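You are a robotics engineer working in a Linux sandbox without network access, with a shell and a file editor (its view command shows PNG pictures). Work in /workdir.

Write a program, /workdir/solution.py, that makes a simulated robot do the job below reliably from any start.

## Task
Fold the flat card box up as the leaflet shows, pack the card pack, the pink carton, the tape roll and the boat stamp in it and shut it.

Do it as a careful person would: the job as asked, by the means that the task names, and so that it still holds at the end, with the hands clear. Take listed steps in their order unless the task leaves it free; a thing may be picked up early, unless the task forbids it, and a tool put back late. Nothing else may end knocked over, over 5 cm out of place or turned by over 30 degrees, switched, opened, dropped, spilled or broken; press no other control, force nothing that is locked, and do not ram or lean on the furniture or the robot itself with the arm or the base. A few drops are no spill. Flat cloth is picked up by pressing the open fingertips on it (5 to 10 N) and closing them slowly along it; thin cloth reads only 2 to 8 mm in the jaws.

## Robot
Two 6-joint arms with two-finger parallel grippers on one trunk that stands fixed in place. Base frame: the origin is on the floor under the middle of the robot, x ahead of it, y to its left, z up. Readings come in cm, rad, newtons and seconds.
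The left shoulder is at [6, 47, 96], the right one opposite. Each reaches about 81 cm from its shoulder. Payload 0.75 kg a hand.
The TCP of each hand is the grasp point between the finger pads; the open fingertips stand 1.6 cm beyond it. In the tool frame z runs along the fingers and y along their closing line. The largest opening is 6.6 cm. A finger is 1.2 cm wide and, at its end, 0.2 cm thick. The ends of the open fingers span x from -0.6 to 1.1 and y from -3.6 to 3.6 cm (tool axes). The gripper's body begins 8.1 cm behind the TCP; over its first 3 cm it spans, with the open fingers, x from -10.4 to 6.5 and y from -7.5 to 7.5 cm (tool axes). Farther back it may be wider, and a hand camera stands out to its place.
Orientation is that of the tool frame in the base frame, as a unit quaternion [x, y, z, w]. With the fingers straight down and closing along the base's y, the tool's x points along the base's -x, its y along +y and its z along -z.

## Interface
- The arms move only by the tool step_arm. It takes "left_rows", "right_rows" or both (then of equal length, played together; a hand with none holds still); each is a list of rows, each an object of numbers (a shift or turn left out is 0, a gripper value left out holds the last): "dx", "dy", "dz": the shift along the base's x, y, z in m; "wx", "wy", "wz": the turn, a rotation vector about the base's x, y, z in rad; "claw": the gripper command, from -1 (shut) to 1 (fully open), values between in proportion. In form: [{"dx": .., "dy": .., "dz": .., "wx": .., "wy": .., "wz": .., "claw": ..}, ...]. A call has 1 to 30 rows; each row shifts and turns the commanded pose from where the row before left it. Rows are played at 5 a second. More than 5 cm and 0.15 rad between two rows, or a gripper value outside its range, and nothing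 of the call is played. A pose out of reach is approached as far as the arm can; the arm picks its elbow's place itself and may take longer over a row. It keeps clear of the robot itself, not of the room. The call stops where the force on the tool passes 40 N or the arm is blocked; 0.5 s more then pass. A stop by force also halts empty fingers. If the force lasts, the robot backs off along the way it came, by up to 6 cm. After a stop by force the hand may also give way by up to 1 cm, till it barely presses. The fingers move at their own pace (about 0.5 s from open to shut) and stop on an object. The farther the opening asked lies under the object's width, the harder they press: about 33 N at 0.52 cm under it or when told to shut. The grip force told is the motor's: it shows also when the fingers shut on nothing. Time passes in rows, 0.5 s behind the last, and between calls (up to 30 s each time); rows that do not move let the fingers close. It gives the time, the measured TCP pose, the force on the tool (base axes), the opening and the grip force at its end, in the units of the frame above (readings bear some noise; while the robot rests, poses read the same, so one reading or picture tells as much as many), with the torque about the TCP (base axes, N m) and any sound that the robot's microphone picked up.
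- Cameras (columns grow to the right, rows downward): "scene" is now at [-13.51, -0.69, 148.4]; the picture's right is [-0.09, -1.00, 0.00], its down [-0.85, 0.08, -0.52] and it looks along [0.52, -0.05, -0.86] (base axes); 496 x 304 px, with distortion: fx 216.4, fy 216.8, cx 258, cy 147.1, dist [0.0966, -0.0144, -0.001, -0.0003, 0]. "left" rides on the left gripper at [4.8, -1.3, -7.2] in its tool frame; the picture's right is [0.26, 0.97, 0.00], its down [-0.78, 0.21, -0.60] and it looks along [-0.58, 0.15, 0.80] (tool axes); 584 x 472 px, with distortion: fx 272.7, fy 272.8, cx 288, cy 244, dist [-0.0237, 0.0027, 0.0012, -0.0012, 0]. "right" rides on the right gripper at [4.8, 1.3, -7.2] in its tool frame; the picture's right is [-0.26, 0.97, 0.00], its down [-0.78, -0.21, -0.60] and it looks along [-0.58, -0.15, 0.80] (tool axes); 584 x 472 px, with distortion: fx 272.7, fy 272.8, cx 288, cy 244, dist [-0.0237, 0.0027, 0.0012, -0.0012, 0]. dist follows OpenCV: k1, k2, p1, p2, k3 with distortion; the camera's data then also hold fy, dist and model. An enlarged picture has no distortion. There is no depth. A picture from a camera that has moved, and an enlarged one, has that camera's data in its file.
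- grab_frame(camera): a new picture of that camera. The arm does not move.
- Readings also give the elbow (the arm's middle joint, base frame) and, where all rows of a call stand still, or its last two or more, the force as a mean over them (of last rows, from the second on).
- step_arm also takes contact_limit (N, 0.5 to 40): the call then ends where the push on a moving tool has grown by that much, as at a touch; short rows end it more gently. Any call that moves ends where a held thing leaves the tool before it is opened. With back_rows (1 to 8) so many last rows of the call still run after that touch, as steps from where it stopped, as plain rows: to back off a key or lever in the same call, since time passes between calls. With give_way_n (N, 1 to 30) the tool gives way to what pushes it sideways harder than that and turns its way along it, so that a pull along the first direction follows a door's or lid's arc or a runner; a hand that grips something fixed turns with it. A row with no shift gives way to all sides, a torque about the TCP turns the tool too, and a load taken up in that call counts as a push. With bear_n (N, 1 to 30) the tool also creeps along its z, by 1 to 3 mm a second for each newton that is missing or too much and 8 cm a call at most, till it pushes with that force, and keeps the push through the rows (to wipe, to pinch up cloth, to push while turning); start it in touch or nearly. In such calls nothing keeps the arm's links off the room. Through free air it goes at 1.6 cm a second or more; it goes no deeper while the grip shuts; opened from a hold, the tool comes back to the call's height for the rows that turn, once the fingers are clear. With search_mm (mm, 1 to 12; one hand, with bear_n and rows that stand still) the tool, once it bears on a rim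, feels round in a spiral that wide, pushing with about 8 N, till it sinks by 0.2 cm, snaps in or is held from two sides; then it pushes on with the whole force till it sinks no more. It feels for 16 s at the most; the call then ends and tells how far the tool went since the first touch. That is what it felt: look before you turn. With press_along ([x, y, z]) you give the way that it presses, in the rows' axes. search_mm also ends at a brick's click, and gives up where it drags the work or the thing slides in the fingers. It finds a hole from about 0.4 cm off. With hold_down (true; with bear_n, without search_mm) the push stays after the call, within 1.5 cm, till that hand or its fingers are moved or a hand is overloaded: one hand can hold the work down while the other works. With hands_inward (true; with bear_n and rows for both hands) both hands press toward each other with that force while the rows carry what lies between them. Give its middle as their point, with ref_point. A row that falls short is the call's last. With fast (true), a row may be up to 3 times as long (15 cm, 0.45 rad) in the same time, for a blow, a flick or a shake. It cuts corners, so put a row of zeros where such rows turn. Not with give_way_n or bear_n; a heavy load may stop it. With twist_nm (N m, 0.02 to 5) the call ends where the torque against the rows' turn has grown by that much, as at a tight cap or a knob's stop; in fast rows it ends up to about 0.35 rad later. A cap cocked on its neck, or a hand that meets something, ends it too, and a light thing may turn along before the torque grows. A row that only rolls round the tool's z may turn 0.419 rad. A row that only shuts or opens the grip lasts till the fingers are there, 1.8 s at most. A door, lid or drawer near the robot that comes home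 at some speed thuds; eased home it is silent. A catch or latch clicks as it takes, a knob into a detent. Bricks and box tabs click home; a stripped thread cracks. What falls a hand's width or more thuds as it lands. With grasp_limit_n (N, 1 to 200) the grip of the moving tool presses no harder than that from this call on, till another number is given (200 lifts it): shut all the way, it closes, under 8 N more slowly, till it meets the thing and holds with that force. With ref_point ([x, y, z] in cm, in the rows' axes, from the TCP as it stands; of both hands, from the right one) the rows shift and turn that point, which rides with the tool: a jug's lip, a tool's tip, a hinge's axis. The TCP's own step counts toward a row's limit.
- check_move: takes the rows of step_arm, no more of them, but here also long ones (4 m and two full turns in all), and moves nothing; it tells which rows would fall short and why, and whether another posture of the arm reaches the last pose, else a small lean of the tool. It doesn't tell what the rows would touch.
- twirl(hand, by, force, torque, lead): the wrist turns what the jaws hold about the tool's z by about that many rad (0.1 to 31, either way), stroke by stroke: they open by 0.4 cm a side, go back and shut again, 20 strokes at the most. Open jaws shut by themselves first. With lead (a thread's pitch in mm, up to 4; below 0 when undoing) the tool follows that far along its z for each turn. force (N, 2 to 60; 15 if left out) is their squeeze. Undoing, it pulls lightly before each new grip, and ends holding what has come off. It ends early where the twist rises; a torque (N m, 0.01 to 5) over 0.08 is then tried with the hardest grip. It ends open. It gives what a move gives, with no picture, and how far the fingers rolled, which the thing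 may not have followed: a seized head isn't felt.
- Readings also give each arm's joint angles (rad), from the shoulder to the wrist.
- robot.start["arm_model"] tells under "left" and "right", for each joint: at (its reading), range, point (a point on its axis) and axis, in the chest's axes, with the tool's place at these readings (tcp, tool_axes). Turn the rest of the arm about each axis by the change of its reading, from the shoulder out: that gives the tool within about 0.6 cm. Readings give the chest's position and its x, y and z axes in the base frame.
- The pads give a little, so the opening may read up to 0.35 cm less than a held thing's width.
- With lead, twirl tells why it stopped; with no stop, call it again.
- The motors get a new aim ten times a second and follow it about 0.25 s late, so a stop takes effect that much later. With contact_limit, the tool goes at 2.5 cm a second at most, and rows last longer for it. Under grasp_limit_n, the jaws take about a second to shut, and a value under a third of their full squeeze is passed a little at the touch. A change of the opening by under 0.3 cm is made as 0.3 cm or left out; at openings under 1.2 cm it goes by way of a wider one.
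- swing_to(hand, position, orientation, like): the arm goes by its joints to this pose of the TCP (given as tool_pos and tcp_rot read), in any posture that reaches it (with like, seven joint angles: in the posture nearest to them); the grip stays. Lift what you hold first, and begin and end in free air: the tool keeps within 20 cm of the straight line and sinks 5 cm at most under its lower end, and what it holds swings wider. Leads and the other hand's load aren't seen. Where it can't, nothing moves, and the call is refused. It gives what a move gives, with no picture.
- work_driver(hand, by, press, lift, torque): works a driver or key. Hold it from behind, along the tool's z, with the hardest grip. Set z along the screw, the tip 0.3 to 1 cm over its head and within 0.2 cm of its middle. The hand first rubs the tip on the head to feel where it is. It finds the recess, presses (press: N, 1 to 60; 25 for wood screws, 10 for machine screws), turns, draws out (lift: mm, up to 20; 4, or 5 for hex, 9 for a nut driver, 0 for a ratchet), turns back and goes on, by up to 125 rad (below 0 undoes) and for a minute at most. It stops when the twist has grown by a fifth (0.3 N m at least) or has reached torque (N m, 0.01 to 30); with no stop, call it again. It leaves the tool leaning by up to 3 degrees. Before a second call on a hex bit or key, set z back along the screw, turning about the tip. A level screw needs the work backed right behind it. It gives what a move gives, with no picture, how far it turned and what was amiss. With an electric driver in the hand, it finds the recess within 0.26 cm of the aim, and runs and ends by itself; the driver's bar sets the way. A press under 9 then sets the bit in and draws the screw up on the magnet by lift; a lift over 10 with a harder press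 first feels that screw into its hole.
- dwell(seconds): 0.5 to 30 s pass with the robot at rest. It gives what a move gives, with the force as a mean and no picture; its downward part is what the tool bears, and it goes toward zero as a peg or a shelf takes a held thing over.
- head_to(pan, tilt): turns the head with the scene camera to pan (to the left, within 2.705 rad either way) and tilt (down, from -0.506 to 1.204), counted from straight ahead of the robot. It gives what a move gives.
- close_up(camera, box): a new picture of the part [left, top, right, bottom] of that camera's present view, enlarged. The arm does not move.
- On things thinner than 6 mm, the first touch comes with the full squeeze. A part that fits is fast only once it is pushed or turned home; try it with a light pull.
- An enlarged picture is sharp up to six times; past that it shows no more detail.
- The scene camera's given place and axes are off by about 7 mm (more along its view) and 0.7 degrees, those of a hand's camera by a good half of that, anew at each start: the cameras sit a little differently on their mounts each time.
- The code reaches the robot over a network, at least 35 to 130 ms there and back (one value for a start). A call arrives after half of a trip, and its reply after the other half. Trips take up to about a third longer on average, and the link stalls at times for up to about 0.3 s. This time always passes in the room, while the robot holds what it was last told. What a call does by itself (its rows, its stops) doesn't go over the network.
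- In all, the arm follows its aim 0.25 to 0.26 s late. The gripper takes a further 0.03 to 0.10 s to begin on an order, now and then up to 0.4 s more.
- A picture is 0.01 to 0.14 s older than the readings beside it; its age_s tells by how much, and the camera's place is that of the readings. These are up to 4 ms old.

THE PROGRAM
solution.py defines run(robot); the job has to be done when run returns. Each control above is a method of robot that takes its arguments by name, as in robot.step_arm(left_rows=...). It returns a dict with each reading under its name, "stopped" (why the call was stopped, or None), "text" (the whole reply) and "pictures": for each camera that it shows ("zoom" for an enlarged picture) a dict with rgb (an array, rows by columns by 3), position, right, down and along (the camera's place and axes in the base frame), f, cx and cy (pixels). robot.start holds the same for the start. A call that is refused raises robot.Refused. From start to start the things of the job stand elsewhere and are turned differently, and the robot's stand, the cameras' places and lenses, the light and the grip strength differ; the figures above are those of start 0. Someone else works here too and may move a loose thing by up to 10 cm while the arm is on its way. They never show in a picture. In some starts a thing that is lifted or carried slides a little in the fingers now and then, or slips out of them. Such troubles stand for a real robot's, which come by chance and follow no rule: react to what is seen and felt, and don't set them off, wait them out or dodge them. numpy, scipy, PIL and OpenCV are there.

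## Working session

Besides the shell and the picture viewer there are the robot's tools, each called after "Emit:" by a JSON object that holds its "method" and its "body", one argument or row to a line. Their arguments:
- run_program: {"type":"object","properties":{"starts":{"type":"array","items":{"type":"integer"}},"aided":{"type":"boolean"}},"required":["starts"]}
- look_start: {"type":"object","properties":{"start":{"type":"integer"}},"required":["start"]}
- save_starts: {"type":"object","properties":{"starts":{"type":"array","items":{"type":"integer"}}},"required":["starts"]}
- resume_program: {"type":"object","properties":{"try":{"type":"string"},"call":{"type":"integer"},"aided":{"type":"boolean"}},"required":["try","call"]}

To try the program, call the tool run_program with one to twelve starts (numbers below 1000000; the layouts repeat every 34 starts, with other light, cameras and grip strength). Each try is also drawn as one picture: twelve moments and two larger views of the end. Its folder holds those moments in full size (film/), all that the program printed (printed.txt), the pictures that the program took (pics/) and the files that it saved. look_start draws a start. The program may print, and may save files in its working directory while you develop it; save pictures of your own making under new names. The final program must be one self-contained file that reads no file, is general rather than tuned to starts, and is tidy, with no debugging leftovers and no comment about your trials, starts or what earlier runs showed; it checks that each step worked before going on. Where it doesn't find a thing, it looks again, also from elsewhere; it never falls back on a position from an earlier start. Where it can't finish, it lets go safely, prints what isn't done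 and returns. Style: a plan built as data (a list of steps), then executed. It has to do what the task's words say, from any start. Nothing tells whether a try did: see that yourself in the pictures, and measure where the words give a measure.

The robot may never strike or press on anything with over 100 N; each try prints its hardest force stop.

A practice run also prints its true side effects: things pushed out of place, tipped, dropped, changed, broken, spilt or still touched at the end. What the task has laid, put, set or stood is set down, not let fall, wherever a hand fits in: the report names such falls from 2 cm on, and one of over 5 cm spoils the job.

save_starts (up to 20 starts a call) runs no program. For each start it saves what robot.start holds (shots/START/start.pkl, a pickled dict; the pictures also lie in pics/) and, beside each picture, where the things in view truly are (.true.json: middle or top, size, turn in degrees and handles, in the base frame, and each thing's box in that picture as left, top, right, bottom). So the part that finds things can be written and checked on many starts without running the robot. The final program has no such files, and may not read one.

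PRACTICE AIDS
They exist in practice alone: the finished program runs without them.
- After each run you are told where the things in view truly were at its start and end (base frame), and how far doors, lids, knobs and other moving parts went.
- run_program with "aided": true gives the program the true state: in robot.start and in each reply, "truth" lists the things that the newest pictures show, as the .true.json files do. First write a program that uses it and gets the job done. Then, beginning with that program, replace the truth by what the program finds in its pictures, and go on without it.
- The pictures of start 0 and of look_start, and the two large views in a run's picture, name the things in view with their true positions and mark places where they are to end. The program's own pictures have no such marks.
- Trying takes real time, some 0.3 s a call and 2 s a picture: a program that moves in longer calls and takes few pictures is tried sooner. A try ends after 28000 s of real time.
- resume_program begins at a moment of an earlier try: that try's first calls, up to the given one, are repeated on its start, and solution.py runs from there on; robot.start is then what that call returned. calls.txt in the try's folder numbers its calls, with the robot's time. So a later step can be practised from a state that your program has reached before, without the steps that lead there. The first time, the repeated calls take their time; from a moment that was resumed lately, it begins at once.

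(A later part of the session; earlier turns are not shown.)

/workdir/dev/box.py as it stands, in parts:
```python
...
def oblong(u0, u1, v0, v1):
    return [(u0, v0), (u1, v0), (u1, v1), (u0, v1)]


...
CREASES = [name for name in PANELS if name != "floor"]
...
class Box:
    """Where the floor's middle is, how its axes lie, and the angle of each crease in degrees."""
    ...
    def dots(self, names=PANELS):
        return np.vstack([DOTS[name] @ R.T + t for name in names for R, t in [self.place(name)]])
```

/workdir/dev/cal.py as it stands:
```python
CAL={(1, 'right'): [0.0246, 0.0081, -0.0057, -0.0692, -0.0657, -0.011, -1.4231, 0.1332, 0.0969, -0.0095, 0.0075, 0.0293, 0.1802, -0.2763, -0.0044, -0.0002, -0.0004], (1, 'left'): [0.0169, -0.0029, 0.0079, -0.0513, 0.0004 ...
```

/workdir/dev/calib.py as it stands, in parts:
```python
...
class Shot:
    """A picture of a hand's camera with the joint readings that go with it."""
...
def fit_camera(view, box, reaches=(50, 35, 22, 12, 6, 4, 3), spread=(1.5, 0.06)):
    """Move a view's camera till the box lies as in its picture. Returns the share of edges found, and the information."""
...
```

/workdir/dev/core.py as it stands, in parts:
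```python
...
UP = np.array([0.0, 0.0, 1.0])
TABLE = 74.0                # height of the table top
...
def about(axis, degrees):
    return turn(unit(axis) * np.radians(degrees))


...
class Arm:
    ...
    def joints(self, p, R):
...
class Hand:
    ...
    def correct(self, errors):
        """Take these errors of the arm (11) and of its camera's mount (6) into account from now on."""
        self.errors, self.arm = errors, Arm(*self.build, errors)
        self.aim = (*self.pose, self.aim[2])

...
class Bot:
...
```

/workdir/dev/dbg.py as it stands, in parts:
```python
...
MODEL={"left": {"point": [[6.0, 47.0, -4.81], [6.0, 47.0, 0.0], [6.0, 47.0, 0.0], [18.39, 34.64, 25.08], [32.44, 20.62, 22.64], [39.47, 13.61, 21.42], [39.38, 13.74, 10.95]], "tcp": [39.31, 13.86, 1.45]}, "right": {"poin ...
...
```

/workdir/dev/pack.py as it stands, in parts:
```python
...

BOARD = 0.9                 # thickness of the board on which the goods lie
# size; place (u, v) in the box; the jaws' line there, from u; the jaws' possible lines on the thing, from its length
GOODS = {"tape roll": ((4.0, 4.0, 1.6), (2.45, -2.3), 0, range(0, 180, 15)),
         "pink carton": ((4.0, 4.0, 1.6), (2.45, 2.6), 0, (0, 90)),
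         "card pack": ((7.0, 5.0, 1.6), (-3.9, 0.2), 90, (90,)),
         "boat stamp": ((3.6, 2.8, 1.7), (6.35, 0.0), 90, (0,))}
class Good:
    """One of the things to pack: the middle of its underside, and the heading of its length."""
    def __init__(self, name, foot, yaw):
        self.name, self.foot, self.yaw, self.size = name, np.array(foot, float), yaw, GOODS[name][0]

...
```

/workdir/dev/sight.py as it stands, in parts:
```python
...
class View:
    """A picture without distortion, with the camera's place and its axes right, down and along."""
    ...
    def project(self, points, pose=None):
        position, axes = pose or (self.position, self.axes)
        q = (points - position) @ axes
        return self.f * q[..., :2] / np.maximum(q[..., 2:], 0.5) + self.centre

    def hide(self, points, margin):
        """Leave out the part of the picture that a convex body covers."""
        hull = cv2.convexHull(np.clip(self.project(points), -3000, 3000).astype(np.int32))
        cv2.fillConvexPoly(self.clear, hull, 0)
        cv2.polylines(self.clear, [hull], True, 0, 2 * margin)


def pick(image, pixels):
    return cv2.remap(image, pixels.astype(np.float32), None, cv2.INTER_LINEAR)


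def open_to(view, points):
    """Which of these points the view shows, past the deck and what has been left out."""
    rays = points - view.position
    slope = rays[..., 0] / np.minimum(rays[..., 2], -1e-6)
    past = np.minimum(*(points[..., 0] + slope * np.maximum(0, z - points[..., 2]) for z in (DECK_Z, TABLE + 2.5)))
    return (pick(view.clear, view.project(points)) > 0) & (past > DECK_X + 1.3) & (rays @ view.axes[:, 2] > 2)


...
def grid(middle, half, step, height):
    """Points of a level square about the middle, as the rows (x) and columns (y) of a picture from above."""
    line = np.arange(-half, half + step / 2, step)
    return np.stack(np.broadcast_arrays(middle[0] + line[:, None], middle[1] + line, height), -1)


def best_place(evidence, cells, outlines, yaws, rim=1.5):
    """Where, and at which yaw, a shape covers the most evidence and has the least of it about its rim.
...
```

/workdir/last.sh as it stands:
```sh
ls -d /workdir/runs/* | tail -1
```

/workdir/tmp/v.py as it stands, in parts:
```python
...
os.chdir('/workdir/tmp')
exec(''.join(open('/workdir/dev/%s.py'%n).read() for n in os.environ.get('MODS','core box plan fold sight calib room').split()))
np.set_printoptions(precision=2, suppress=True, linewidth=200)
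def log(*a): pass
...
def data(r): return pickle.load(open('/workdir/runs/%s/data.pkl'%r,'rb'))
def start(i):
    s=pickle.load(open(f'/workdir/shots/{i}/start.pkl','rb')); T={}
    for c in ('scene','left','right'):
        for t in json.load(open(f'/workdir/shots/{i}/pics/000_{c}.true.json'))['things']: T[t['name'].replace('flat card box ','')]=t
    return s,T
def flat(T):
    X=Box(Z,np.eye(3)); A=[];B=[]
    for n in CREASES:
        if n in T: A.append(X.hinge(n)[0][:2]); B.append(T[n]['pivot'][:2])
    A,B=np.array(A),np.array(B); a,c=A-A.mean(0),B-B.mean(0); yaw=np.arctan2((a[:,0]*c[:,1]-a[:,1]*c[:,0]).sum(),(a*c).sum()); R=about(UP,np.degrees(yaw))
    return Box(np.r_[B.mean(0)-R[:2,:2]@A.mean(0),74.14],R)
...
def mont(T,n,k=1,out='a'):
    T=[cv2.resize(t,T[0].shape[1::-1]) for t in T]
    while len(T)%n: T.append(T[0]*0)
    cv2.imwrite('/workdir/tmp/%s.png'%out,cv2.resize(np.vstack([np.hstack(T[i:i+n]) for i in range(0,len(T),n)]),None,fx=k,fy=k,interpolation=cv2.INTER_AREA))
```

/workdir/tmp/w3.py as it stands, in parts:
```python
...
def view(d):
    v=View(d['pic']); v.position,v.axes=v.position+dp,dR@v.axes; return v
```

Emit:
{"method": "resume_program", "body": {
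  "try": "050_start1",
  "call": 574,
  "aided": true
}}

```text
start 1: the program ran to its end; ended at 1060 s after 79 calls; force stops 0; side effects: order board was pushed out of place; picture: runs/064_start1/film.png
truly, at the start (base frame, cm): flat card box middle [37.4, 11.7, 74.1], turned -44.0 degrees; card pack middle [59.2, -4.0, 75.7], turned -43.0 degrees; flat card box inside top [37.5, 11.8, 74.3], turned -44.0 degrees; pink carton middle [65.4, -10.5, 75.7], turned -54.0 degrees; tape roll middle [52.0, -10.2, 75.7], turned 133.0 degrees; boat stamp middle [57.8, -16.4, 75.7], turned -37.0 degrees; flat card box right front ear middle [38.8, -2.3, 74.1], turned to -0.0 degrees (shut 90.0, open 0.0); flat card box left front ear middle [23.4, 12.8, 74.1], turned to -0.0 degrees (shut 90.0, open 0.0); flat card box front wall middle [31.3, 5.4, 74.1], turned to -0.0 degrees (shut 90.0, open 0.0); flat card box wall top middle [29.5, 3.6, 74.1], turned to -0.0 degrees (shut 90.0, open 0.0); flat card box inner wall middle [27.8, 1.9, 74.1], turned to 0.0 degrees (shut 90.0, open 0.0); flat card box left side middle [29.7, 19.3, 74.1], turned to 0.0 degrees (shut 90.0, open 0.0); flat card box left back ear middle [35.8, 25.5, 74.1], turned to 0.0 degrees (shut 90.0, open 0.0); flat card box right side middle [45.2, 4.2, 74.1], turned to 0.0 degrees (shut 90.0, open 0.0); flat card box back wall middle [43.6, 18.0, 74.1], turned to -0.0 degrees (shut 90.0, open 0.0); goods board middle [58.0, -10.0, 74.4], turned -47.0 degrees
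truly, at the end (base frame, cm): flat card box middle [34.1, 1.6, 74.1], turned -13.0 degrees; card pack middle [30.4, 2.8, 75.1], turned -13.0 degrees; flat card box inside top [34.1, 1.8, 74.3], turned -13.0 degrees; pink carton middle [37.1, 3.8, 75.1], turned -13.0 degrees; tape roll middle [36.0, -1.0, 75.1], turned 168.0 degrees; boat stamp middle [40.2, 0.4, 75.1], turned -103.0 degrees; flat card box lid flap middle [38.6, 21.4, 84.8], turned to 60.2 degrees (shut 90.0, open 0.0); flat card box left lid wing middle [29.6, 17.9, 80.9], turned to 97.0 degrees (shut 90.0, open 0.0); goods board middle [49.1, -17.1, 74.4], turned -46.0 degrees; flat card box lid middle [37.5, 16.8, 79.4], turned to 15.4 degrees (shut 90.0, open 0.0); flat card box wall top middle [32.6, -4.6, 78.5], turned to 90.5 degrees (shut 90.0, open 0.0); striped hand towel middle [29.0, 66.1, 75.7], its own corners [[32.5, 55.5, 74.3], [21.1, 64.1, 74.1], [29.4, 71.5, 79.1], [36.8, 68.2, 74.1]], 36% lying open; flat card box front wall middle [32.6, -4.9, 76.3], turned to 89.3 degrees (shut 90.0, open 0.0); flat card box inner wall middle [32.7, -4.2, 76.3], turned to 88.6 degrees (shut 90.0, open 0.0); flat card box left front ear middle [26.8, -3.2, 76.3], turned to 89.5 degrees (shut 90.0, open 0.0); flat card box right lid wing middle [45.4, 14.3, 80.9], turned to 88.6 degrees (shut 90.0, open 0.0)
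truly, parts that move: flat card box right front ear turns from 90 (shut) to 0 (open) degrees: -0 at the start, -0 to -0 on the way, -0 at the end; flat card box left front ear turns from 90 (shut) to 0 (open) degrees: -0 at the start, -0 to 89.5 on the way, 89.5 at the end; flat card box front wall turns from 90 (shut) to 0 (open) degrees: -0 at the start, -0 to 89.3 on the way, 89.3 at the end; flat card box wall top turns from 90 (shut) to 0 (open) degrees: -0 at the start, -0 to 90.5 on the way, 90.5 at the end; flat card box inner wall turns from 90 (shut) to 0 (open) degrees: 0 at the start, 0 to 88.6 on the way, 88.6 at the end; flat card box left side turns from 90 (shut) to 0 (open) degrees: 0 at the start, 0 to 89.2 on the way, 89.2 at the end; flat card box left back ear turns from 90 (shut) to 0 (open) degrees: 0 at the start, 0 to 88.2 on the way, 88.2 at the end; flat card box right side turns from 90 (shut) to 0 (open) degrees: 0 at the start, 0 to 89.2 on the way, 89.2 at the end
```

```bash
cd /workdir; cat $(./last.sh)/log.txt | cut -c1-330 | sed -E 's/array//g; s/ z 74.*//'
```

```text
LOOK 5  [11.14 22.92] yaw -13
start 6 [('tape', ([20.1, -7.6,  1.6]), 146, 0), ('pink', ([33.2, -4.9,  1.6]), -41, 0), ('card', ([25.7,  0.1,  1.6]), -30, 0), ('boat', ([ 27.1, -12.3,   1.6]), -24, 0)] [58.0, -10.0, 74.4] [11.14 22.92] yaw -13
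   chose tape roll [0.17 0.   0.  ] ((0, -10, 1, 0), None)
grip 3.91 24.1
carried 3.91 24.3
down [ 0.02 -0.12  0.05] [0.5 0.9 3.2]
tape roll 20 [('tape', ([ 2.5, -2.2,  1. ]), 181, 0), ('pink', ([33.2, -4.9,  1.6]), -41, 0), ('card', ([25.7,  0. ,  1.6]), -30, 0), ('boat', ([ 27.1, -12.4,   1.6]), -24, 0)] [58.0, -10.0, 74.4] [11.16 22.92] yaw -13
   chose pink carton [1.21 0.   0.  ] ((0, 38, 1, 0), None)
grip 3.91 23.7
carried 3.91 23.6
down [-0.07  0.08 -0.  ] [-4.2 -3.5  4.8]
pink carton 34 [('tape', ([ 2.5, -2.2,  1. ]), 181, 0), ('pink', ([2.4, 2.8, 1. ]), 0, 0), ('card', ([25.7,  0. ,  1.6]), -30, 0), ('boat', ([ 27.1, -12.3,   1.6]), -24, 0)] [58.0, -10.0, 74.4] [11.16 22.92] yaw -13
   chose drag [0.84 0.   0.  ] ((30, 1), None)
off [0.24 0.1  0.15] [-12.4  -9.1   7.2]
off [1.31 0.74 0.14] [8.9 6.  7.4]
dragged 44 [('tape', ([ 2.5, -2.2,  1. ]), 181, 0), ('pink', ([2.4, 2.8, 1. ]), 0, 0), ('card', ([18.6, -9. ,  1.6]), -29, 0), ('boat', ([ 20.2, -21.2,   1.6]), -23, 0)] [49.1, -17.1, 74.4] [11.16 22.92] yaw -13
   chose card pack [0.26 0.   0.  ] ((90, 0, 1, 0), None)
grip 4.89 24.4
carried 4.89 24.2
down [ 0.08 -0.04  0.  ] [1.8 1.8 6.7]
card pack 56 [('tape', ([ 2.5, -2.2,  1. ]), 181, 0), ('pink', ([2.4, 2.8, 1. ]), 0, 0), ('card', ([-3.8,  0.4,  1. ]), 0, 0), ('boat', ([ 20.2, -21.2,   1.6]), -23, 0)] [49.1, -17.1, 74.4] [11.16 22.92] yaw -13
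   chose boat stamp [0.34 0.   0.  ] ((0, 20, -1, 0), None)
grip 3.51 23.8
carried 3.51 23.9
down [-0.25  0.04 -0.04] [-1.8 -1.1  0. ]
boat stamp 74 [('tape', ([ 2.5, -2.1,  1. ]), 181, 0), ('pink', ([2.5, 2.8, 1. ]), 0, 0), ('card', ([-3.8,  0.3,  1. ]), 0, 0), ('boat', ([6.3, 0.2, 1. ]), -90, 0)] [49.1, -17.1, 74.4] [11.09 22.94] yaw -13
LOOK 77  [11.09 22.98] yaw -13
end 79
```

```bash
cd /workdir; cat > tmp/g2.py <<'E'
exec(open('/workdir/tmp/v.py').read())
D=[d for d in data(sys.argv[1]) if 'pic' in d and d['tag']]
print([d['tag'] for d in D])
T=[np.asarray(d['pic']['rgb'])[...,::-1] for d in D]
print([t.shape for t in T])
hand=[t for t,d in zip(T,D) if 'hand' in d['tag']]; sc=[t for t,d in zip(T,D) if 'scene' in d['tag']]
mont(hand+[sc[0]],4,0.75,'a'); mont([sc[0],sc[-1]],2,1,'b')
E
python3 tmp/g2.py 064_start1
```

```text
['tape roll scene', 'tape roll hand', 'pink carton scene', 'pink carton hand', 'card pack scene', 'card pack hand', 'card pack scene', 'card pack hand', 'boat stamp scene', 'boat stamp hand', 'packed scene', 'packed hand']
[(305, 496, 3), (472, 584, 3), (305, 496, 3), (472, 584, 3), (305, 496, 3), (472, 584, 3), (305, 496, 3), (472, 584, 3), (305, 496, 3), (472, 584, 3), (305, 496, 3), (472, 584, 3)]
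```

View /workdir/tmp/a.png

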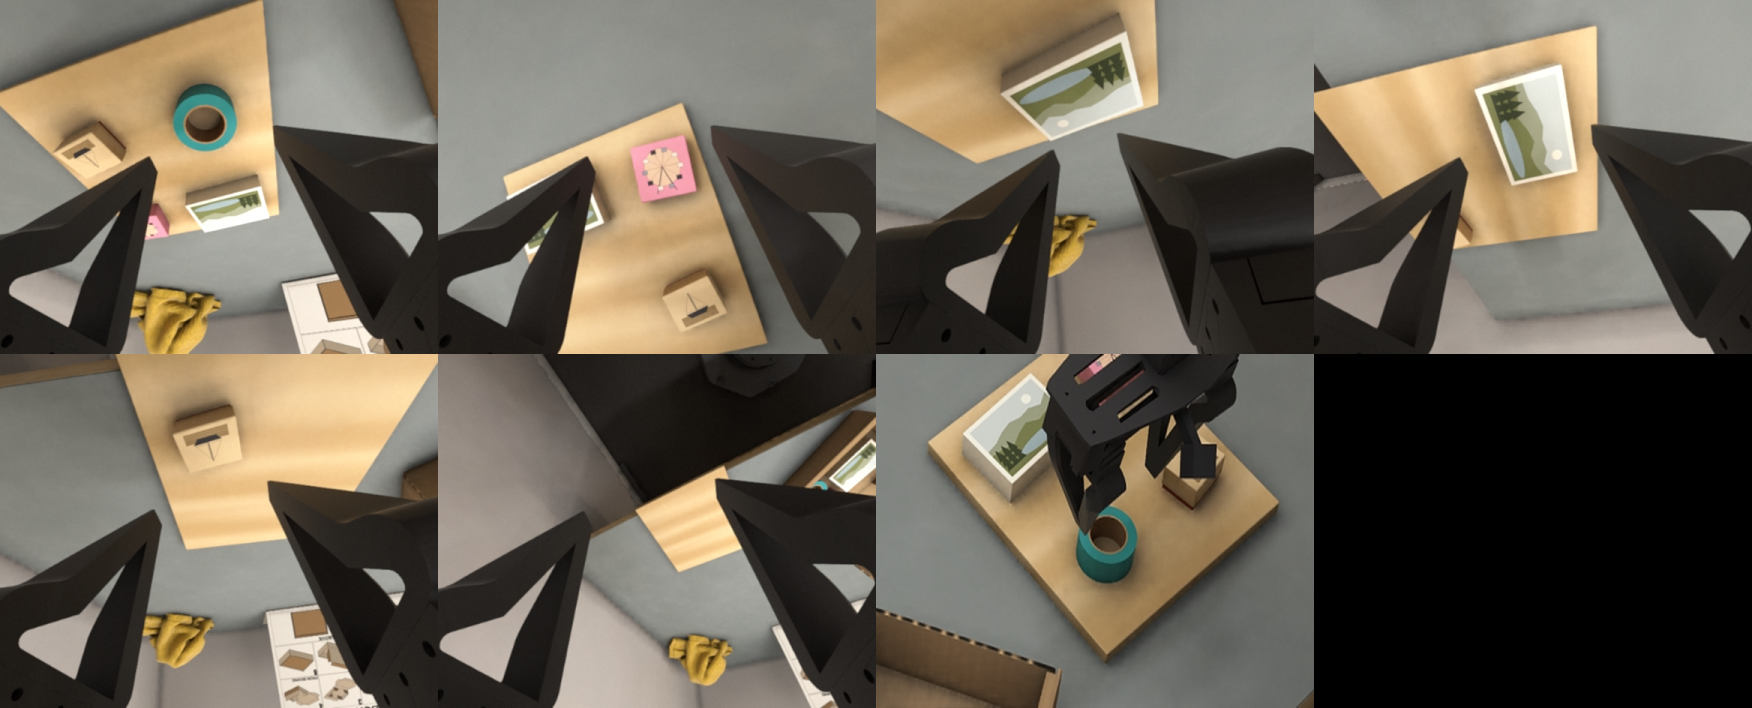

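View /workdir/tmp/b.png

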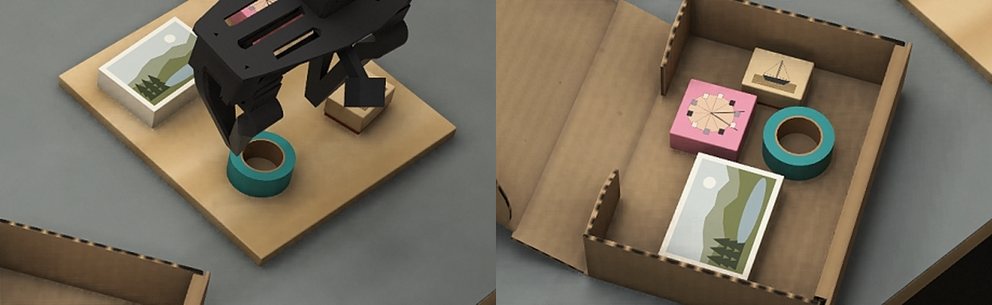

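```bash
cd /workdir; cat > tmp/g3.py <<'E'
exec(open('/workdir/tmp/v.py').read())
I=[]; others={}
for i in range(34):
    s,T=start(i); v=View(s['pictures']['scene']); c=np.array(T['goods board']['centre'])
    p=v.project(c+UP); w=int(v.f/216*36); im=cv2.getRectSubPix(np.asarray(s['pictures']['scene']['rgb'])[...,::-1].copy(),(2*w,2*w),tuple(map(float,p)))
    I.append(cv2.resize(im,(180,180),interpolation=cv2.INTER_CUBIC))
    for k,t in T.items():
        if 'centre' in t and k not in CREASES and k not in GOODS and 'box' not in k and k!='goods board': others.setdefault(k,[]).append(np.round(t['centre'][:2]).astype(int).tolist())
mont(I,9)
for k,v in others.items(): print(k,v)
E
MODS="core box plan fold sight calib room pack" python3 tmp/g3.py; sed -i "s/sight calib room/sight calib room pack/" tmp/v.py
```

```text
Traceback (most recent call last):
  File "/workdir/tmp/g3.py", line 4, in <module>
    s,T=start(i); v=View(s['pictures']['scene']); c=np.array(T['goods board']['centre'])
                                                             ~^^^^^^^^^^^^^^^
KeyError: 'goods board'
```

View /workdir/tmp/a.png

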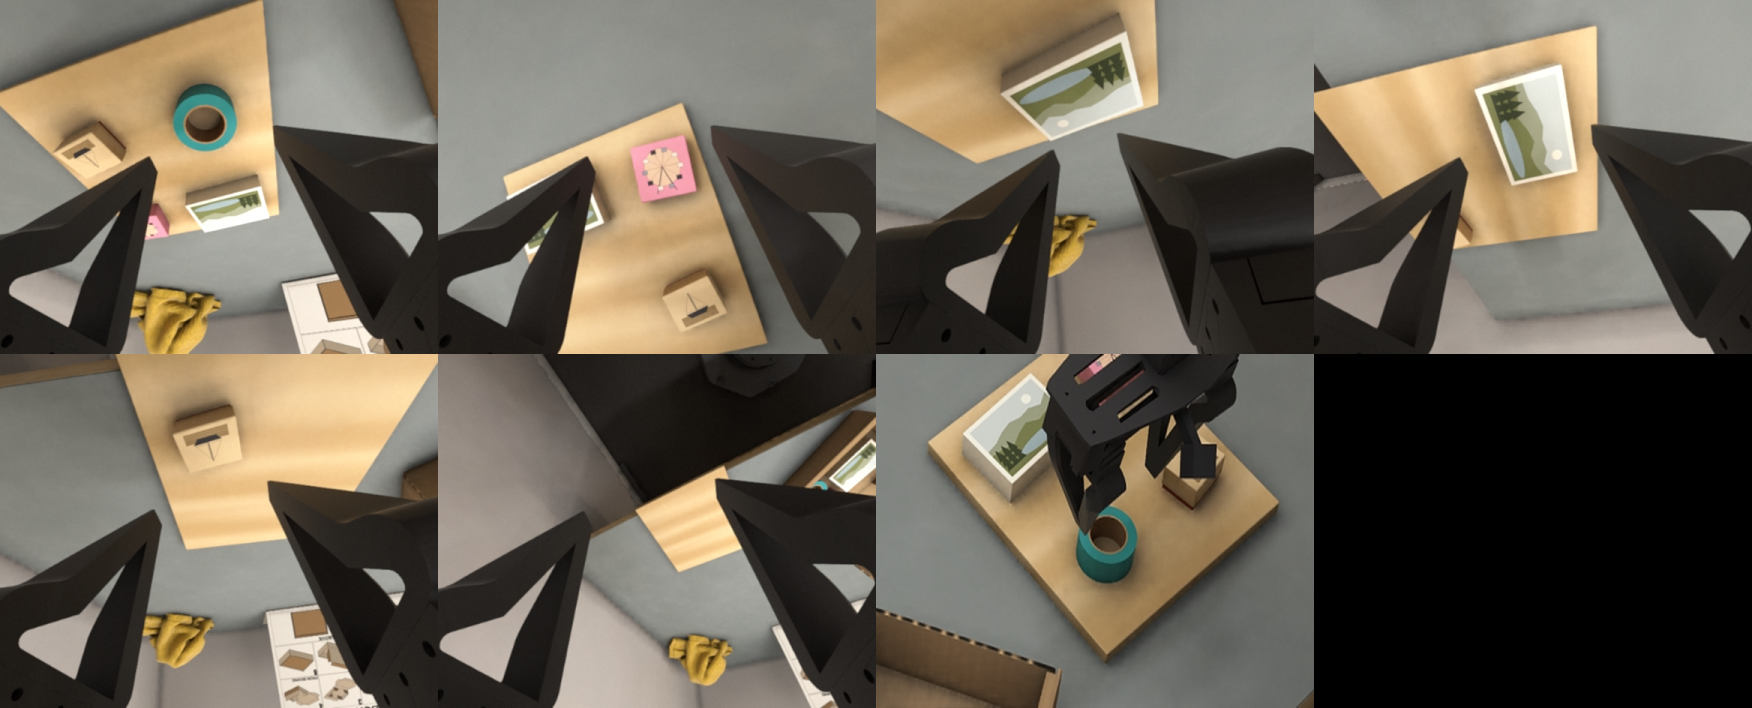

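```bash
cd /workdir; sed -i "s/c=np.array(T\['goods board'\]\['centre'\])/c=np.mean([T[k]['centre'] for k in GOODS],0)/" tmp/g3.py; python3 tmp/g3.py && cp tmp/a.png tmp/b.png
```

```text
(no output)
```

View /workdir/tmp/b.png

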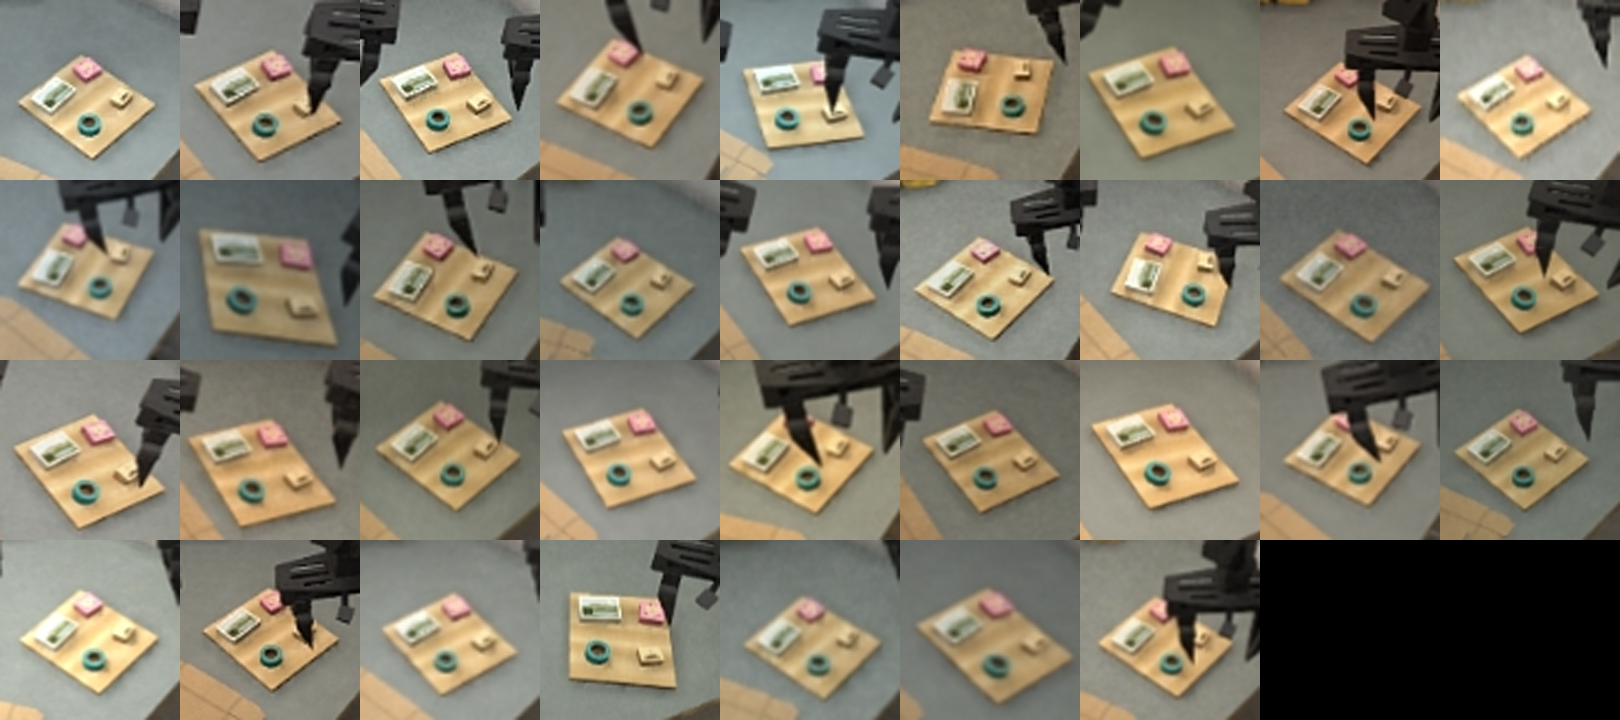

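```bash
cd /workdir; cat > tmp/g4.py <<'E'
exec(open('/workdir/tmp/v.py').read())
D=[d for d in data('064_start1') if d['tag']=='packed scene'][0]
v=View(D['pic']); T=D['truth']
X=[d for d in data('064_start1') if 'box' in d][-1]['box']; X=Box(*X); print(fit_camera(v,X,(20,12,6,4,3,3),(0.8,0.013))[0]); print(v.table)
I=[]
for n in GOODS:
    t=T[n]; R=about(UP,t['yaw']); g=np.arange(-4,4,0.02)
    P=np.array(t['centre'])+UP*GOODS[n][0][2]/2+g[None,:,None]*R[:,0]-g[:,None,None]*R[:,1]
    im=pick(v.rgb,v.project(P)); o=np.ascontiguousarray(im[...,::-1].clip(0,255).astype(np.uint8))
    for k in range(0,400,50):
        for j in range(0,400,50): cv2.circle(o,(k,j),2,(0,0,255),-1)
    I.append(o); print(n,t['yaw'])
    for u,w in {'tape roll':[(1.65,0),(0,0),(-1.65,0),(0,1.65)],'pink carton':[(1.7,1.7),(0,0.8),(-1.7,1.7)],'card pack':[(3.35,0),(0,1.6),(0,0.3),(0,-0.5),(0,-1.3),(-2.3,-0.7),(2.3,-0.7)],'boat stamp':[(1.3,0.8),(0,-0.5),(0,-0.9),(0,0.5),(0,.9)]}[n]:
        print('  ',u,w,im[int((4-w)/.02),int((u+4)/.02)]/v.table)
mont(I,4)
E
python3 tmp/g4.py
```

```text
0.5704359
[120.54 124.98 120.74]
tape roll 168.0
   1.65 0 [0.54 1.24 1.26]
   0 0 [0.68 0.54 0.42]
   -1.65 0 [0.5  1.21 1.23]
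   0 1.65 [0.51 1.17 1.2 ]
pink carton -13.0
   1.7 1.7 [1.82 1.14 1.31]
   0 0.8 [1.95 1.61 1.41]
   -1.7 1.7 [1.96 1.27 1.46]
card pack -13.0
   3.35 0 [2.02 1.95 1.93]
   0 1.6 [1.75 1.72 1.74]
   0 0.3 [1.37 1.34 1.16]
   0 -0.5 [1.07 1.06 0.7 ]
   0 -1.3 [1.35 1.44 1.51]
   -2.3 -0.7 [0.59 0.61 0.45]
   2.3 -0.7 [1.07 1.06 0.7 ]
boat stamp -103.0
   1.3 0.8 [1.68 1.41 1.12]
   0 -0.5 [0.56 0.49 0.45]
   0 -0.9 [1.35 1.09 0.8 ]
   0 0.5 [1.25 1.03 0.8 ]
   0 0.9 [1.47 1.22 0.96]
```

View /workdir/tmp/a.png

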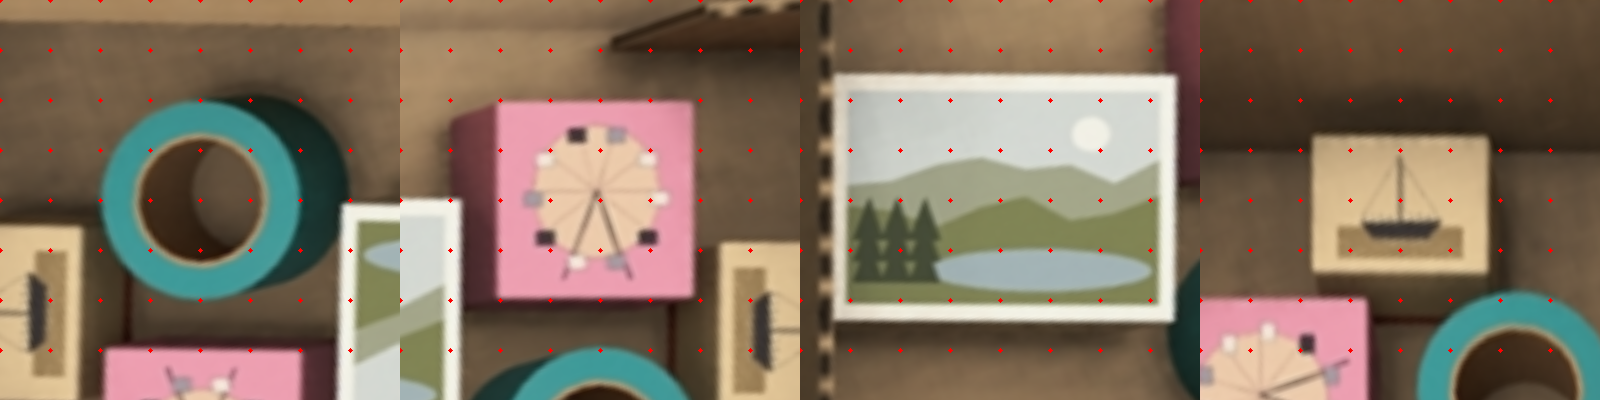

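```bash
cd /workdir; cat > dev/spot.py <<'E'


# ---------------------------------------------------------------- finding the goods by their prints

def oval(u, v, a, b):
    return [(u + a * np.cos(t), v + b * np.sin(t)) for t in np.arange(0, 2 * np.pi, 0.2)]


def patch(u, v):
    return oblong(u - 0.2, u + 0.2, v - 0.16, v + 0.16)


# the upper faces, as outlines in cm with their colours in parts of the table's grey
PRINTS = {
    "tape roll": [(oval(0, 0, 2, 2), (0.5, 1.2, 1.2)), (oval(0, 0, 1.3, 1.3), (0.8, 0.62, 0.42))],
    "pink carton": [(oblong(-2, 2, -2, 2), (1.9, 1.2, 1.4)), (oval(0, 0.15, 1.27, 1.27), (1.9, 1.55, 1.35))]
                   + [(patch(u, v), (0.7, 0.5, 0.5)) for u, v in ((-0.37, 1.3), (-1.02, -0.78), (1.02, -0.78))],
    "card pack": [(oblong(-3.5, 3.5, -2.5, 2.5), (2.0, 1.95, 1.9)), (oblong(-3.15, 3.15, 0.6, 2.15), (1.75, 1.75, 1.75)),
                  (oblong(-3.15, 3.15, -0.3, 0.6), (1.37, 1.34, 1.16)), (oblong(-3.15, 3.15, -2.15, -0.3), (1.07, 1.06, 0.7)),
                  (oval(0.75, -1.4, 2.2, 0.42), (1.35, 1.44, 1.5)), (oblong(-3.0, -1.3, -1.7, -0.4), (0.6, 0.6, 0.45))],
    "boat stamp": [(oblong(-1.8, 1.8, -1.4, 1.4), (1.8, 1.5, 1.15)), (oblong(-1.25, 1.25, -1.1, -0.45), (1.35, 1.09, 0.8)),
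                   (oblong(-0.7, 0.7, -0.72, -0.33), (0.55, 0.5, 0.45)), (oblong(-0.04, 0.04, -0.33, 0.95), (1.0, 0.85, 0.7))],
}


def painted(name, yaw, step):
    """A thing's upper face as a picture from above, and the weight of each pixel."""
    fine, half = 0.04, int(np.hypot(*GOODS[name][0][:2]) / 2 / step) + 2
    size = int(round((2 * half + 1) * step / fine))
    image = np.zeros((size, size, 4), np.float32)
    for outline, colour in PRINTS[name]:
        corners = np.array(outline) @ about(UP, yaw)[:2, :2].T
        cv2.fillPoly(image, [np.int32(np.round((corners[:, ::-1] / fine + (size - 1) / 2) * 16))], (*colour, 1), shift=4)
    image = cv2.resize(cv2.GaussianBlur(image, (0, 0), 0.12 / fine), (2 * half + 1,) * 2, interpolation=cv2.INTER_AREA)
    weight = np.clip(image[..., 3:] * 4 - 3, 0, 1)
    return np.log(image[..., :3] / np.maximum(image[..., 3:], 0.01) + 0.2), weight / weight.sum()


def match_print(view, name, top, half, step, yaws):
    """How well (up to 1), where and at which yaw a thing's print shows in the level square about `top`."""
    cells = grid(top, half + 4.5, step, top[2])
    pixels = view.project(cells)
    footprint = step * view.f / np.linalg.norm(top - view.position)
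    image = np.log(pick(cv2.GaussianBlur(view.rgb, (0, 0), 0.4 * footprint), pixels) / np.float32(view.table) + 0.2)
    planes = np.dstack([image, (image ** 2).sum(2), ~open_to(view, cells)]).astype(np.float32)
    outside, best = np.abs(cells - top).max(2) > half, (-np.inf,)
    for yaw in yaws:
        face, weight = painted(name, yaw, step)
        colour = (face * weight).sum((0, 1))
        sums = cv2.filter2D(planes, -1, weight[..., 0], borderType=cv2.BORDER_REPLICATE)
        shared = sum(cv2.filter2D(planes[..., c], -1, ((face - colour) * weight)[..., c]) for c in range(3))
        varying = sums[..., 3] - (sums[..., :3] ** 2).sum(2) + ((face - colour) ** 2 * weight).sum()
        scores = 2 * shared / varying - 10 * (sums[..., :3] - colour).var(2) - sums[..., 4] - 9 * outside
        cell = np.unravel_index(scores.argmax(), scores.shape)
        best = max(best, (scores[cell], cells[cell], yaw), key=lambda found: found[0])
    return best


def sighted(view, good, half=1.5, turns=range(-12, 13, 3)):
    """A thing's exact place near where it is thought to be, and how well it shows there."""
    rise = UP * good.size[2]
    score, top, yaw = match_print(view, good.name, good.foot + rise, half, 0.08, good.yaw + np.array(turns if "roll" not in good.name else [0]))
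    return score, Good(good.name, top - rise, yaw)


def search_good(view, name, around, half, board):
    """Look for a thing over a wide square; it lies on the board or on the table."""
    height = GOODS[name][0][2]
    _, top, yaw = match_print(view, name, np.r_[around[:2], TABLE + BOARD + height], half, 0.2, range(0, 1 if "roll" in name else 360, 12))
    if np.any(np.abs((top - board.foot) @ about(UP, board.yaw))[:2] > np.array(board.size[:2]) / 2):
        top += (top - view.position) * BOARD / (view.position - top)[2]
    return sighted(view, Good(name, top - UP * height, yaw), 0.8)


def search_board(view, around, half, yaws):
    cells = grid(around, half + 15, 0.25, TABLE + BOARD * 0.6)
    evidence = np.clip(3 * pick(view.warm, view.project(cells)) - 1.5, -1, 1) * open_to(view, cells)
    length, width, _ = GOODS_BOARD
    corners = np.c_[oblong(-length / 2, length / 2, -width / 2, width / 2), np.zeros(4)]
    score, middle, yaw = best_place(evidence, cells, lambda yaw: [corners @ about(UP, yaw).T], yaws)
    return score, Good("board", np.r_[middle[:2], TABLE], yaw)
E
python3 - <<'E'
s=open('/workdir/dev/pack.py').read()
s=s.replace('''BOARD = 0.9                 # thickness of the board on which the goods lie
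''','''BOARD = 0.9                 # thickness of the board on which the goods lie
GOODS_BOARD = (17.0, 19.0, BOARD)
''').replace("np.array(foot, float), yaw, GOODS[name][0]","np.array(foot, float), yaw, GOODS[name][0] if name in GOODS else GOODS_BOARD")
open('/workdir/dev/pack.py','w').write(s)
E
sed -i "s/room pack/room pack spot/" tmp/v.py
cat > tmp/g5.py <<'E'
exec(open('/workdir/tmp/v.py').read())
exec(open('/workdir/dev/cal.py').read())
exec(open('/workdir/dev/dbg.py').read().split('MODEL=')[1].split('\n')[0].join(['MODEL=','']))
class Rb: pass
r=Rb(); r.start=start(1)[0]; b=Bot(r,MODEL); h=b.right; h.correct(np.array(CAL[(1,'right')]))
def tg(T,n): t=T[n]; return Good(n,np.array(t['centre'])-UP*GOODS[n][0][2]/2,t['yaw'])
for d in data('064_start1'):
    if not d['tag'] or 'pic' not in d: continue
    T=d['truth']
    if 'hand' in d['tag']:
        s=Shot.__new__(Shot); s.hand,s.picture,s.reading,s.opening=h,d['pic'],d['pose'],d['opening']; s.q=h.motors.joints(*s.reading); s.plain=View(s.picture); v=s.view(5)
    else: v=View(d['pic'])
    o=[]
    for n in GOODS:
        g=tg(T,n); t0=time.time(); sc,f=sighted(v,g,2.0)
        o.append('%s %.2f %s %d'%(n[:4],sc,np.round(f.foot-g.foot,1)[:2],f.yaw-g.yaw) if sc>0.2 else '%s %.2f'%(n[:4],sc))
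    print(d['tag'],'|',' | '.join(o),round(time.time()-t0,2))
for i in range(34):
    s,T=start(i); v=View(s['pictures']['scene']); X=flat(T); fit_camera(v,X,(12,6,4,3,3),(0.8,0.013)); v.hide(X.dots(),1); t0=time.time()
    sc,B=search_board(v,np.array([55,-5,74.]),20,range(0,180,3)); o=['%.2f %s %d'%(sc,np.round(B.foot[:2],1),B.yaw-T['card pack']['yaw'])]
    for n in GOODS:
        g=tg(T,n); sc,f=search_good(v,n,B.foot,22,B); o.append('%s %.2f %s %d'%(n[:4],sc,np.round(f.foot-g.foot,1)[:2],(f.yaw-g.yaw+180)%360-180))
    print(i,' | '.join(o),round(time.time()-t0,1))
E
python3 tmp/g5.py
```

```text
tape roll scene | tape 0.66 [-1.5 -0. ] 0 | pink -0.50 | card 0.51 [-1.5  0.1] 6 | boat 0.23 [2.  1.4] 12 0.12
tape roll hand | tape 0.74 [0.1 0.1] 0 | pink -0.12 | card 0.97 [0.1 0.1] 0 | boat 0.89 [ 0.2 -0. ] 0 0.12
pink carton scene | tape -1.10 | pink 0.06 | card 0.96 [-1.5 -0. ] 0 | boat 0.92 [-1.5  0.1] 3 0.12
pink carton hand | tape -1.10 | pink 0.83 [0.1 0.1] 0 | card -0.17 | boat 0.93 [0.1 0.1] 3 0.12
card pack scene | tape -1.10 | pink -1.20 | card 0.32 [-1.5  0.1] 3 | boat 0.92 [-1.5 -0. ] 0 0.12
card pack hand | tape -1.10 | pink -1.20 | card 0.94 [0.2 0.1] 0 | boat -1.11 0.12
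card pack scene | tape -0.74 | pink -0.08 | card 0.80 [-1.5 -0. ] -3 | boat 0.60 [-1.5  0.2] 12 0.12
card pack hand | tape -1.10 | pink -1.20 | card 0.95 [ 0.1 -0. ] 0 | boat 0.47 [2. 2.] -12 0.12
boat stamp scene | tape -1.10 | pink -1.20 | card -1.02 | boat 0.65 [-1.6  0.1] 6 0.12
boat stamp hand | tape -1.10 | pink -1.20 | card -1.02 | boat 0.93 [0.1 0.1] 3 0.12
packed scene | tape 0.77 [-1.3 -0.1] 0 | pink 0.78 [-1.4 -0. ] 0 | card 0.95 [-1.3 -0. ] 0 | boat 0.91 [-1.4 -0. ] 0 0.12
packed hand | tape -0.86 | pink -1.00 | card -0.25 | boat -0.71 0.12
0 0.50 [56.8 -9.2] 178 | tape 0.51 [0.3 0.2] -130 | pink 0.22 [0.3 0.1] 0 | card 0.80 [0.2 0. ] -2 | boat 0.69 [-3.2  0.3] 139 4.2
1 0.54 [ 57.8 -10.2] 178 | tape 0.43 [ 0.  -0.1] -133 | pink 0.19 [-2.7 -3.1] 168 | card 0.82 [ 0.  -0.1] 1 | boat 0.72 [3.3 6.4] 118 4.1
2 0.54 [57.2 -8.5] 178 | tape 0.50 [-0.3 -0. ] -121 | pink 0.19 [-0.5 -0. ] 0 | card 0.83 [-0.3 -0.1] 1 | boat 0.71 [4.1 4.8] 130 4.1
3 0.52 [56. -9.] 177 | tape 0.42 [-0.1 -0. ] -131 | pink 0.17 [-11.1   9. ] -130 | card 0.81 [-0.1 -0.2] -3 | boat 0.66 [-9.   5.5] 162 4.2
4 0.36 [57.8 -9. ] 177 | tape 0.49 [ 0.1 -0. ] -110 | pink 0.16 [0.  3.7] 8 | card 0.76 [ 0.  -0.2] 0 | boat 0.72 [-3.2  0.6] 141 4.2
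5 0.51 [ 57.5 -10.2] 178 | tape 0.42 [0.1 0.1] -151 | pink 0.19 [-1.5 -3.4] 171 | card 0.81 [0.2 0. ] 1 | boat 0.70 [-3.1  1.7] 52 4.1
6 0.56 [57.  -9.8] 177 | tape 0.51 [-0.  0.] -131 | pink 0.22 [-0.   0.1] -1 | card 0.84 [-0.   0.1] 3 | boat 0.70 [3.7 5.6] 138 4.1
7 0.48 [ 55.8 -10. ] 176 | tape 0.55 [-0.3 -0.1] -138 | pink 0.19 [-5.8  2.7] -77 | card 0.87 [-0.2 -0.1] 2 | boat 0.71 [-0.4 -0.2] -1 4.2
8 0.43 [55.8 -7.8] 177 | tape 0.39 [0.1 0.1] -122 | pink 0.17 [-3.4 -2.7] 155 | card 0.72 [ 6.7 15.6] -126 | boat 0.65 [-7.6  6.3] 171 4.1
9 0.55 [55.2 -8.2] 176 | tape 0.43 [0.1 0. ] -144 | pink 0.18 [-11.8   7.7] -92 | card 0.80 [0.  0.1] 2 | boat 0.65 [2.3 6.9] 128 4.1
10 0.57 [49.   1.5] 177 | tape 0.45 [ 0.1 -0.2] -119 | pink 0.22 [ 0.2 -0.1] -4 | card 0.77 [ 0.1 -0.2] 3 | boat 0.68 [-2.3 -1.6] -174 4.1
11 0.57 [55.8 -8.5] 177 | tape 0.40 [-0.1 -0. ] -137 | pink 0.20 [-0.1 -0. ] 5 | card 0.82 [-0.1 -0.1] -3 | boat 0.70 [3.  5.9] 135 4.1
12 0.53 [ 55.8 -10. ] 175 | tape 0.41 [0.  0.1] -136 | pink 0.20 [-2.7 -3.1] 165 | card 0.81 [-0.1 -0.1] -2 | boat 0.67 [-3.   1.9] 73 4.2
13 0.52 [56.8 -9.8] 176 | tape 0.48 [-0.2  0.1] -123 | pink 0.21 [-0.2  0. ] -2 | card 0.81 [-0.1 -0.1] -1 | boat 0.70 [-2.9 -1. ] -178 4.2
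14 0.52 [56.  -7.2] 178 | tape 0.48 [-0.1  0. ] -127 | pink 0.21 [-10.1   9.6] -141 | card 0.80 [-0.2  0. ] 1 | boat 0.73 [4.  5.2] 121 4.2
15 0.49 [ 57.  -10.5] 176 | tape 0.47 [-0.   0.1] -162 | pink 0.22 [-0.1  0.1] -11 | card 0.85 [-0.   0.1] -1 | boat 0.74 [-3.5  0.9] 86 4.2
16 0.48 [ 57.  -10.5] 176 | tape 0.45 [ 0.1 -0.1] -150 | pink 0.21 [-0. -0.] -5 | card 0.78 [ 0.1 -0.1] 2 | boat 0.69 [-2.   1.7] -37 4.2
17 0.58 [ 56.5 -11. ] 176 | tape 0.54 [-0.  -0.1] -132 | pink 0.17 [-6.5 -5.6] 163 | card 0.86 [ 0.1 -0.1] 2 | boat 0.72 [-2.7  1.9] 77 4.2
18 0.50 [54.5 -9. ] 177 | tape 0.57 [-0.2  0.3] -137 | pink 0.25 [-0.3  0.2] -1 | card 0.84 [-0.2 -0.1] -3 | boat 0.73 [-3.   2.5] 60 3.9
19 0.52 [55.5 -8. ] 176 | tape 0.49 [ 0.1 -0.1] -126 | pink 0.22 [-0.1 -0. ] -5 | card 0.80 [ 0.1 -0. ] 2 | boat 0.66 [-3.4  0.1] 146 3.9
20 0.57 [ 55.2 -10.5] 177 | tape 0.48 [-0.1 -0.2] -137 | pink 0.22 [-0.3 -0.2] -7 | card 0.82 [ 0.  -0.3] -3 | boat 0.70 [-3.   1.7] 72 4.0
21 0.55 [56.5 -7.8] 177 | tape 0.52 [-0.  -0.1] -119 | pink 0.24 [-0.  -0.1] -1 | card 0.81 [ 0.1 -0.1] 0 | boat 0.70 [-3.2 -0. ] 153 4.1
22 0.46 [56.5 -7.8] 179 | tape 0.49 [0.3 0. ] -129 | pink 0.17 [-10.5   9.1] -134 | card 0.81 [0.2 0. ] -1 | boat 0.67 [-8.2  5.2] 176 3.9
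23 0.54 [56.2 -7.2] 178 | tape 0.51 [0.1 0. ] -127 | pink 0.20 [0.1 0.1] 3 | card 0.84 [0.1 0. ] 1 | boat 0.67 [-2.7  1.9] 82 4.0
24 0.47 [ 56.8 -10.8] 176 | tape 0.56 [-0.1  0. ] -129 | pink 0.23 [-0.1  0.1] 1 | card 0.83 [-0.1  0. ] -1 | boat 0.71 [-2.6  2.4] 68 4.0
25 0.36 [56.2 -7.5] 178 | tape 0.46 [ 0.2 -0. ] -133 | pink 0.16 [-0.8  3.8] 0 | card 0.84 [ 0.2 -0. ] 1 | boat 0.65 [-1.1 12.4] 178 4.0
26 0.56 [55.8 -7.2] 178 | tape 0.50 [0. 0.] -130 | pink 0.26 [-0.1  0.1] 0 | card 0.84 [0. 0.] -2 | boat 0.68 [-1.2  2. ] -50 4.0
27 0.44 [ 56.5 -10.8] 176 | tape 0.50 [0.1 0. ] -132 | pink 0.21 [-2.5 -3.1] 169 | card 0.73 [0.1 0.1] 2 | boat 0.69 [-2.5  2.3] 65 3.9
28 0.56 [56. -8.] 176 | tape 0.51 [ 0.2 -0. ] -126 | pink 0.20 [-0.2  3.6] -5 | card 0.86 [ 0.2 -0. ] 2 | boat 0.72 [4.4 5.2] 125 4.0
29 0.48 [57.  -9.2] 176 | tape 0.35 [-0.1  0. ] -123 | pink 0.16 [-3.9 -1.1] 178 | card 0.73 [  7.6 -25.5] -139 | boat 0.64 [4.3 4.8] 134 3.9
30 0.61 [48.8  1.8] 175 | tape 0.57 [0.1 0.1] -106 | pink 0.19 [-7.4 12.2] -84 | card 0.87 [0.  0.2] 1 | boat 0.75 [-2.9  0.4] 163 3.9
31 0.50 [ 55.5 -10. ] 177 | tape 0.38 [-0.   0.1] -134 | pink 0.19 [-2.6 -3. ] 167 | card 0.77 [-0.  0.] 0 | boat 0.64 [-1.6  2.4] -21 4.0
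32 0.53 [ 56.5 -10.2] 176 | tape 0.37 [ 0.2 -0.3] -141 | pink 0.19 [ 0.2 -0.2] 1 | card 0.76 [ 0.2 -0.3] -1 | boat 0.63 [-9.9  4.4] 146 4.0
33 0.45 [ 56.5 -10.5] 177 | tape 0.48 [-0. -0.] -137 | pink 0.18 [-1.1  3.9] -4 | card 0.81 [-0.1 -0.2] -3 | boat 0.68 [2.8 6.7] 111 4.1
```

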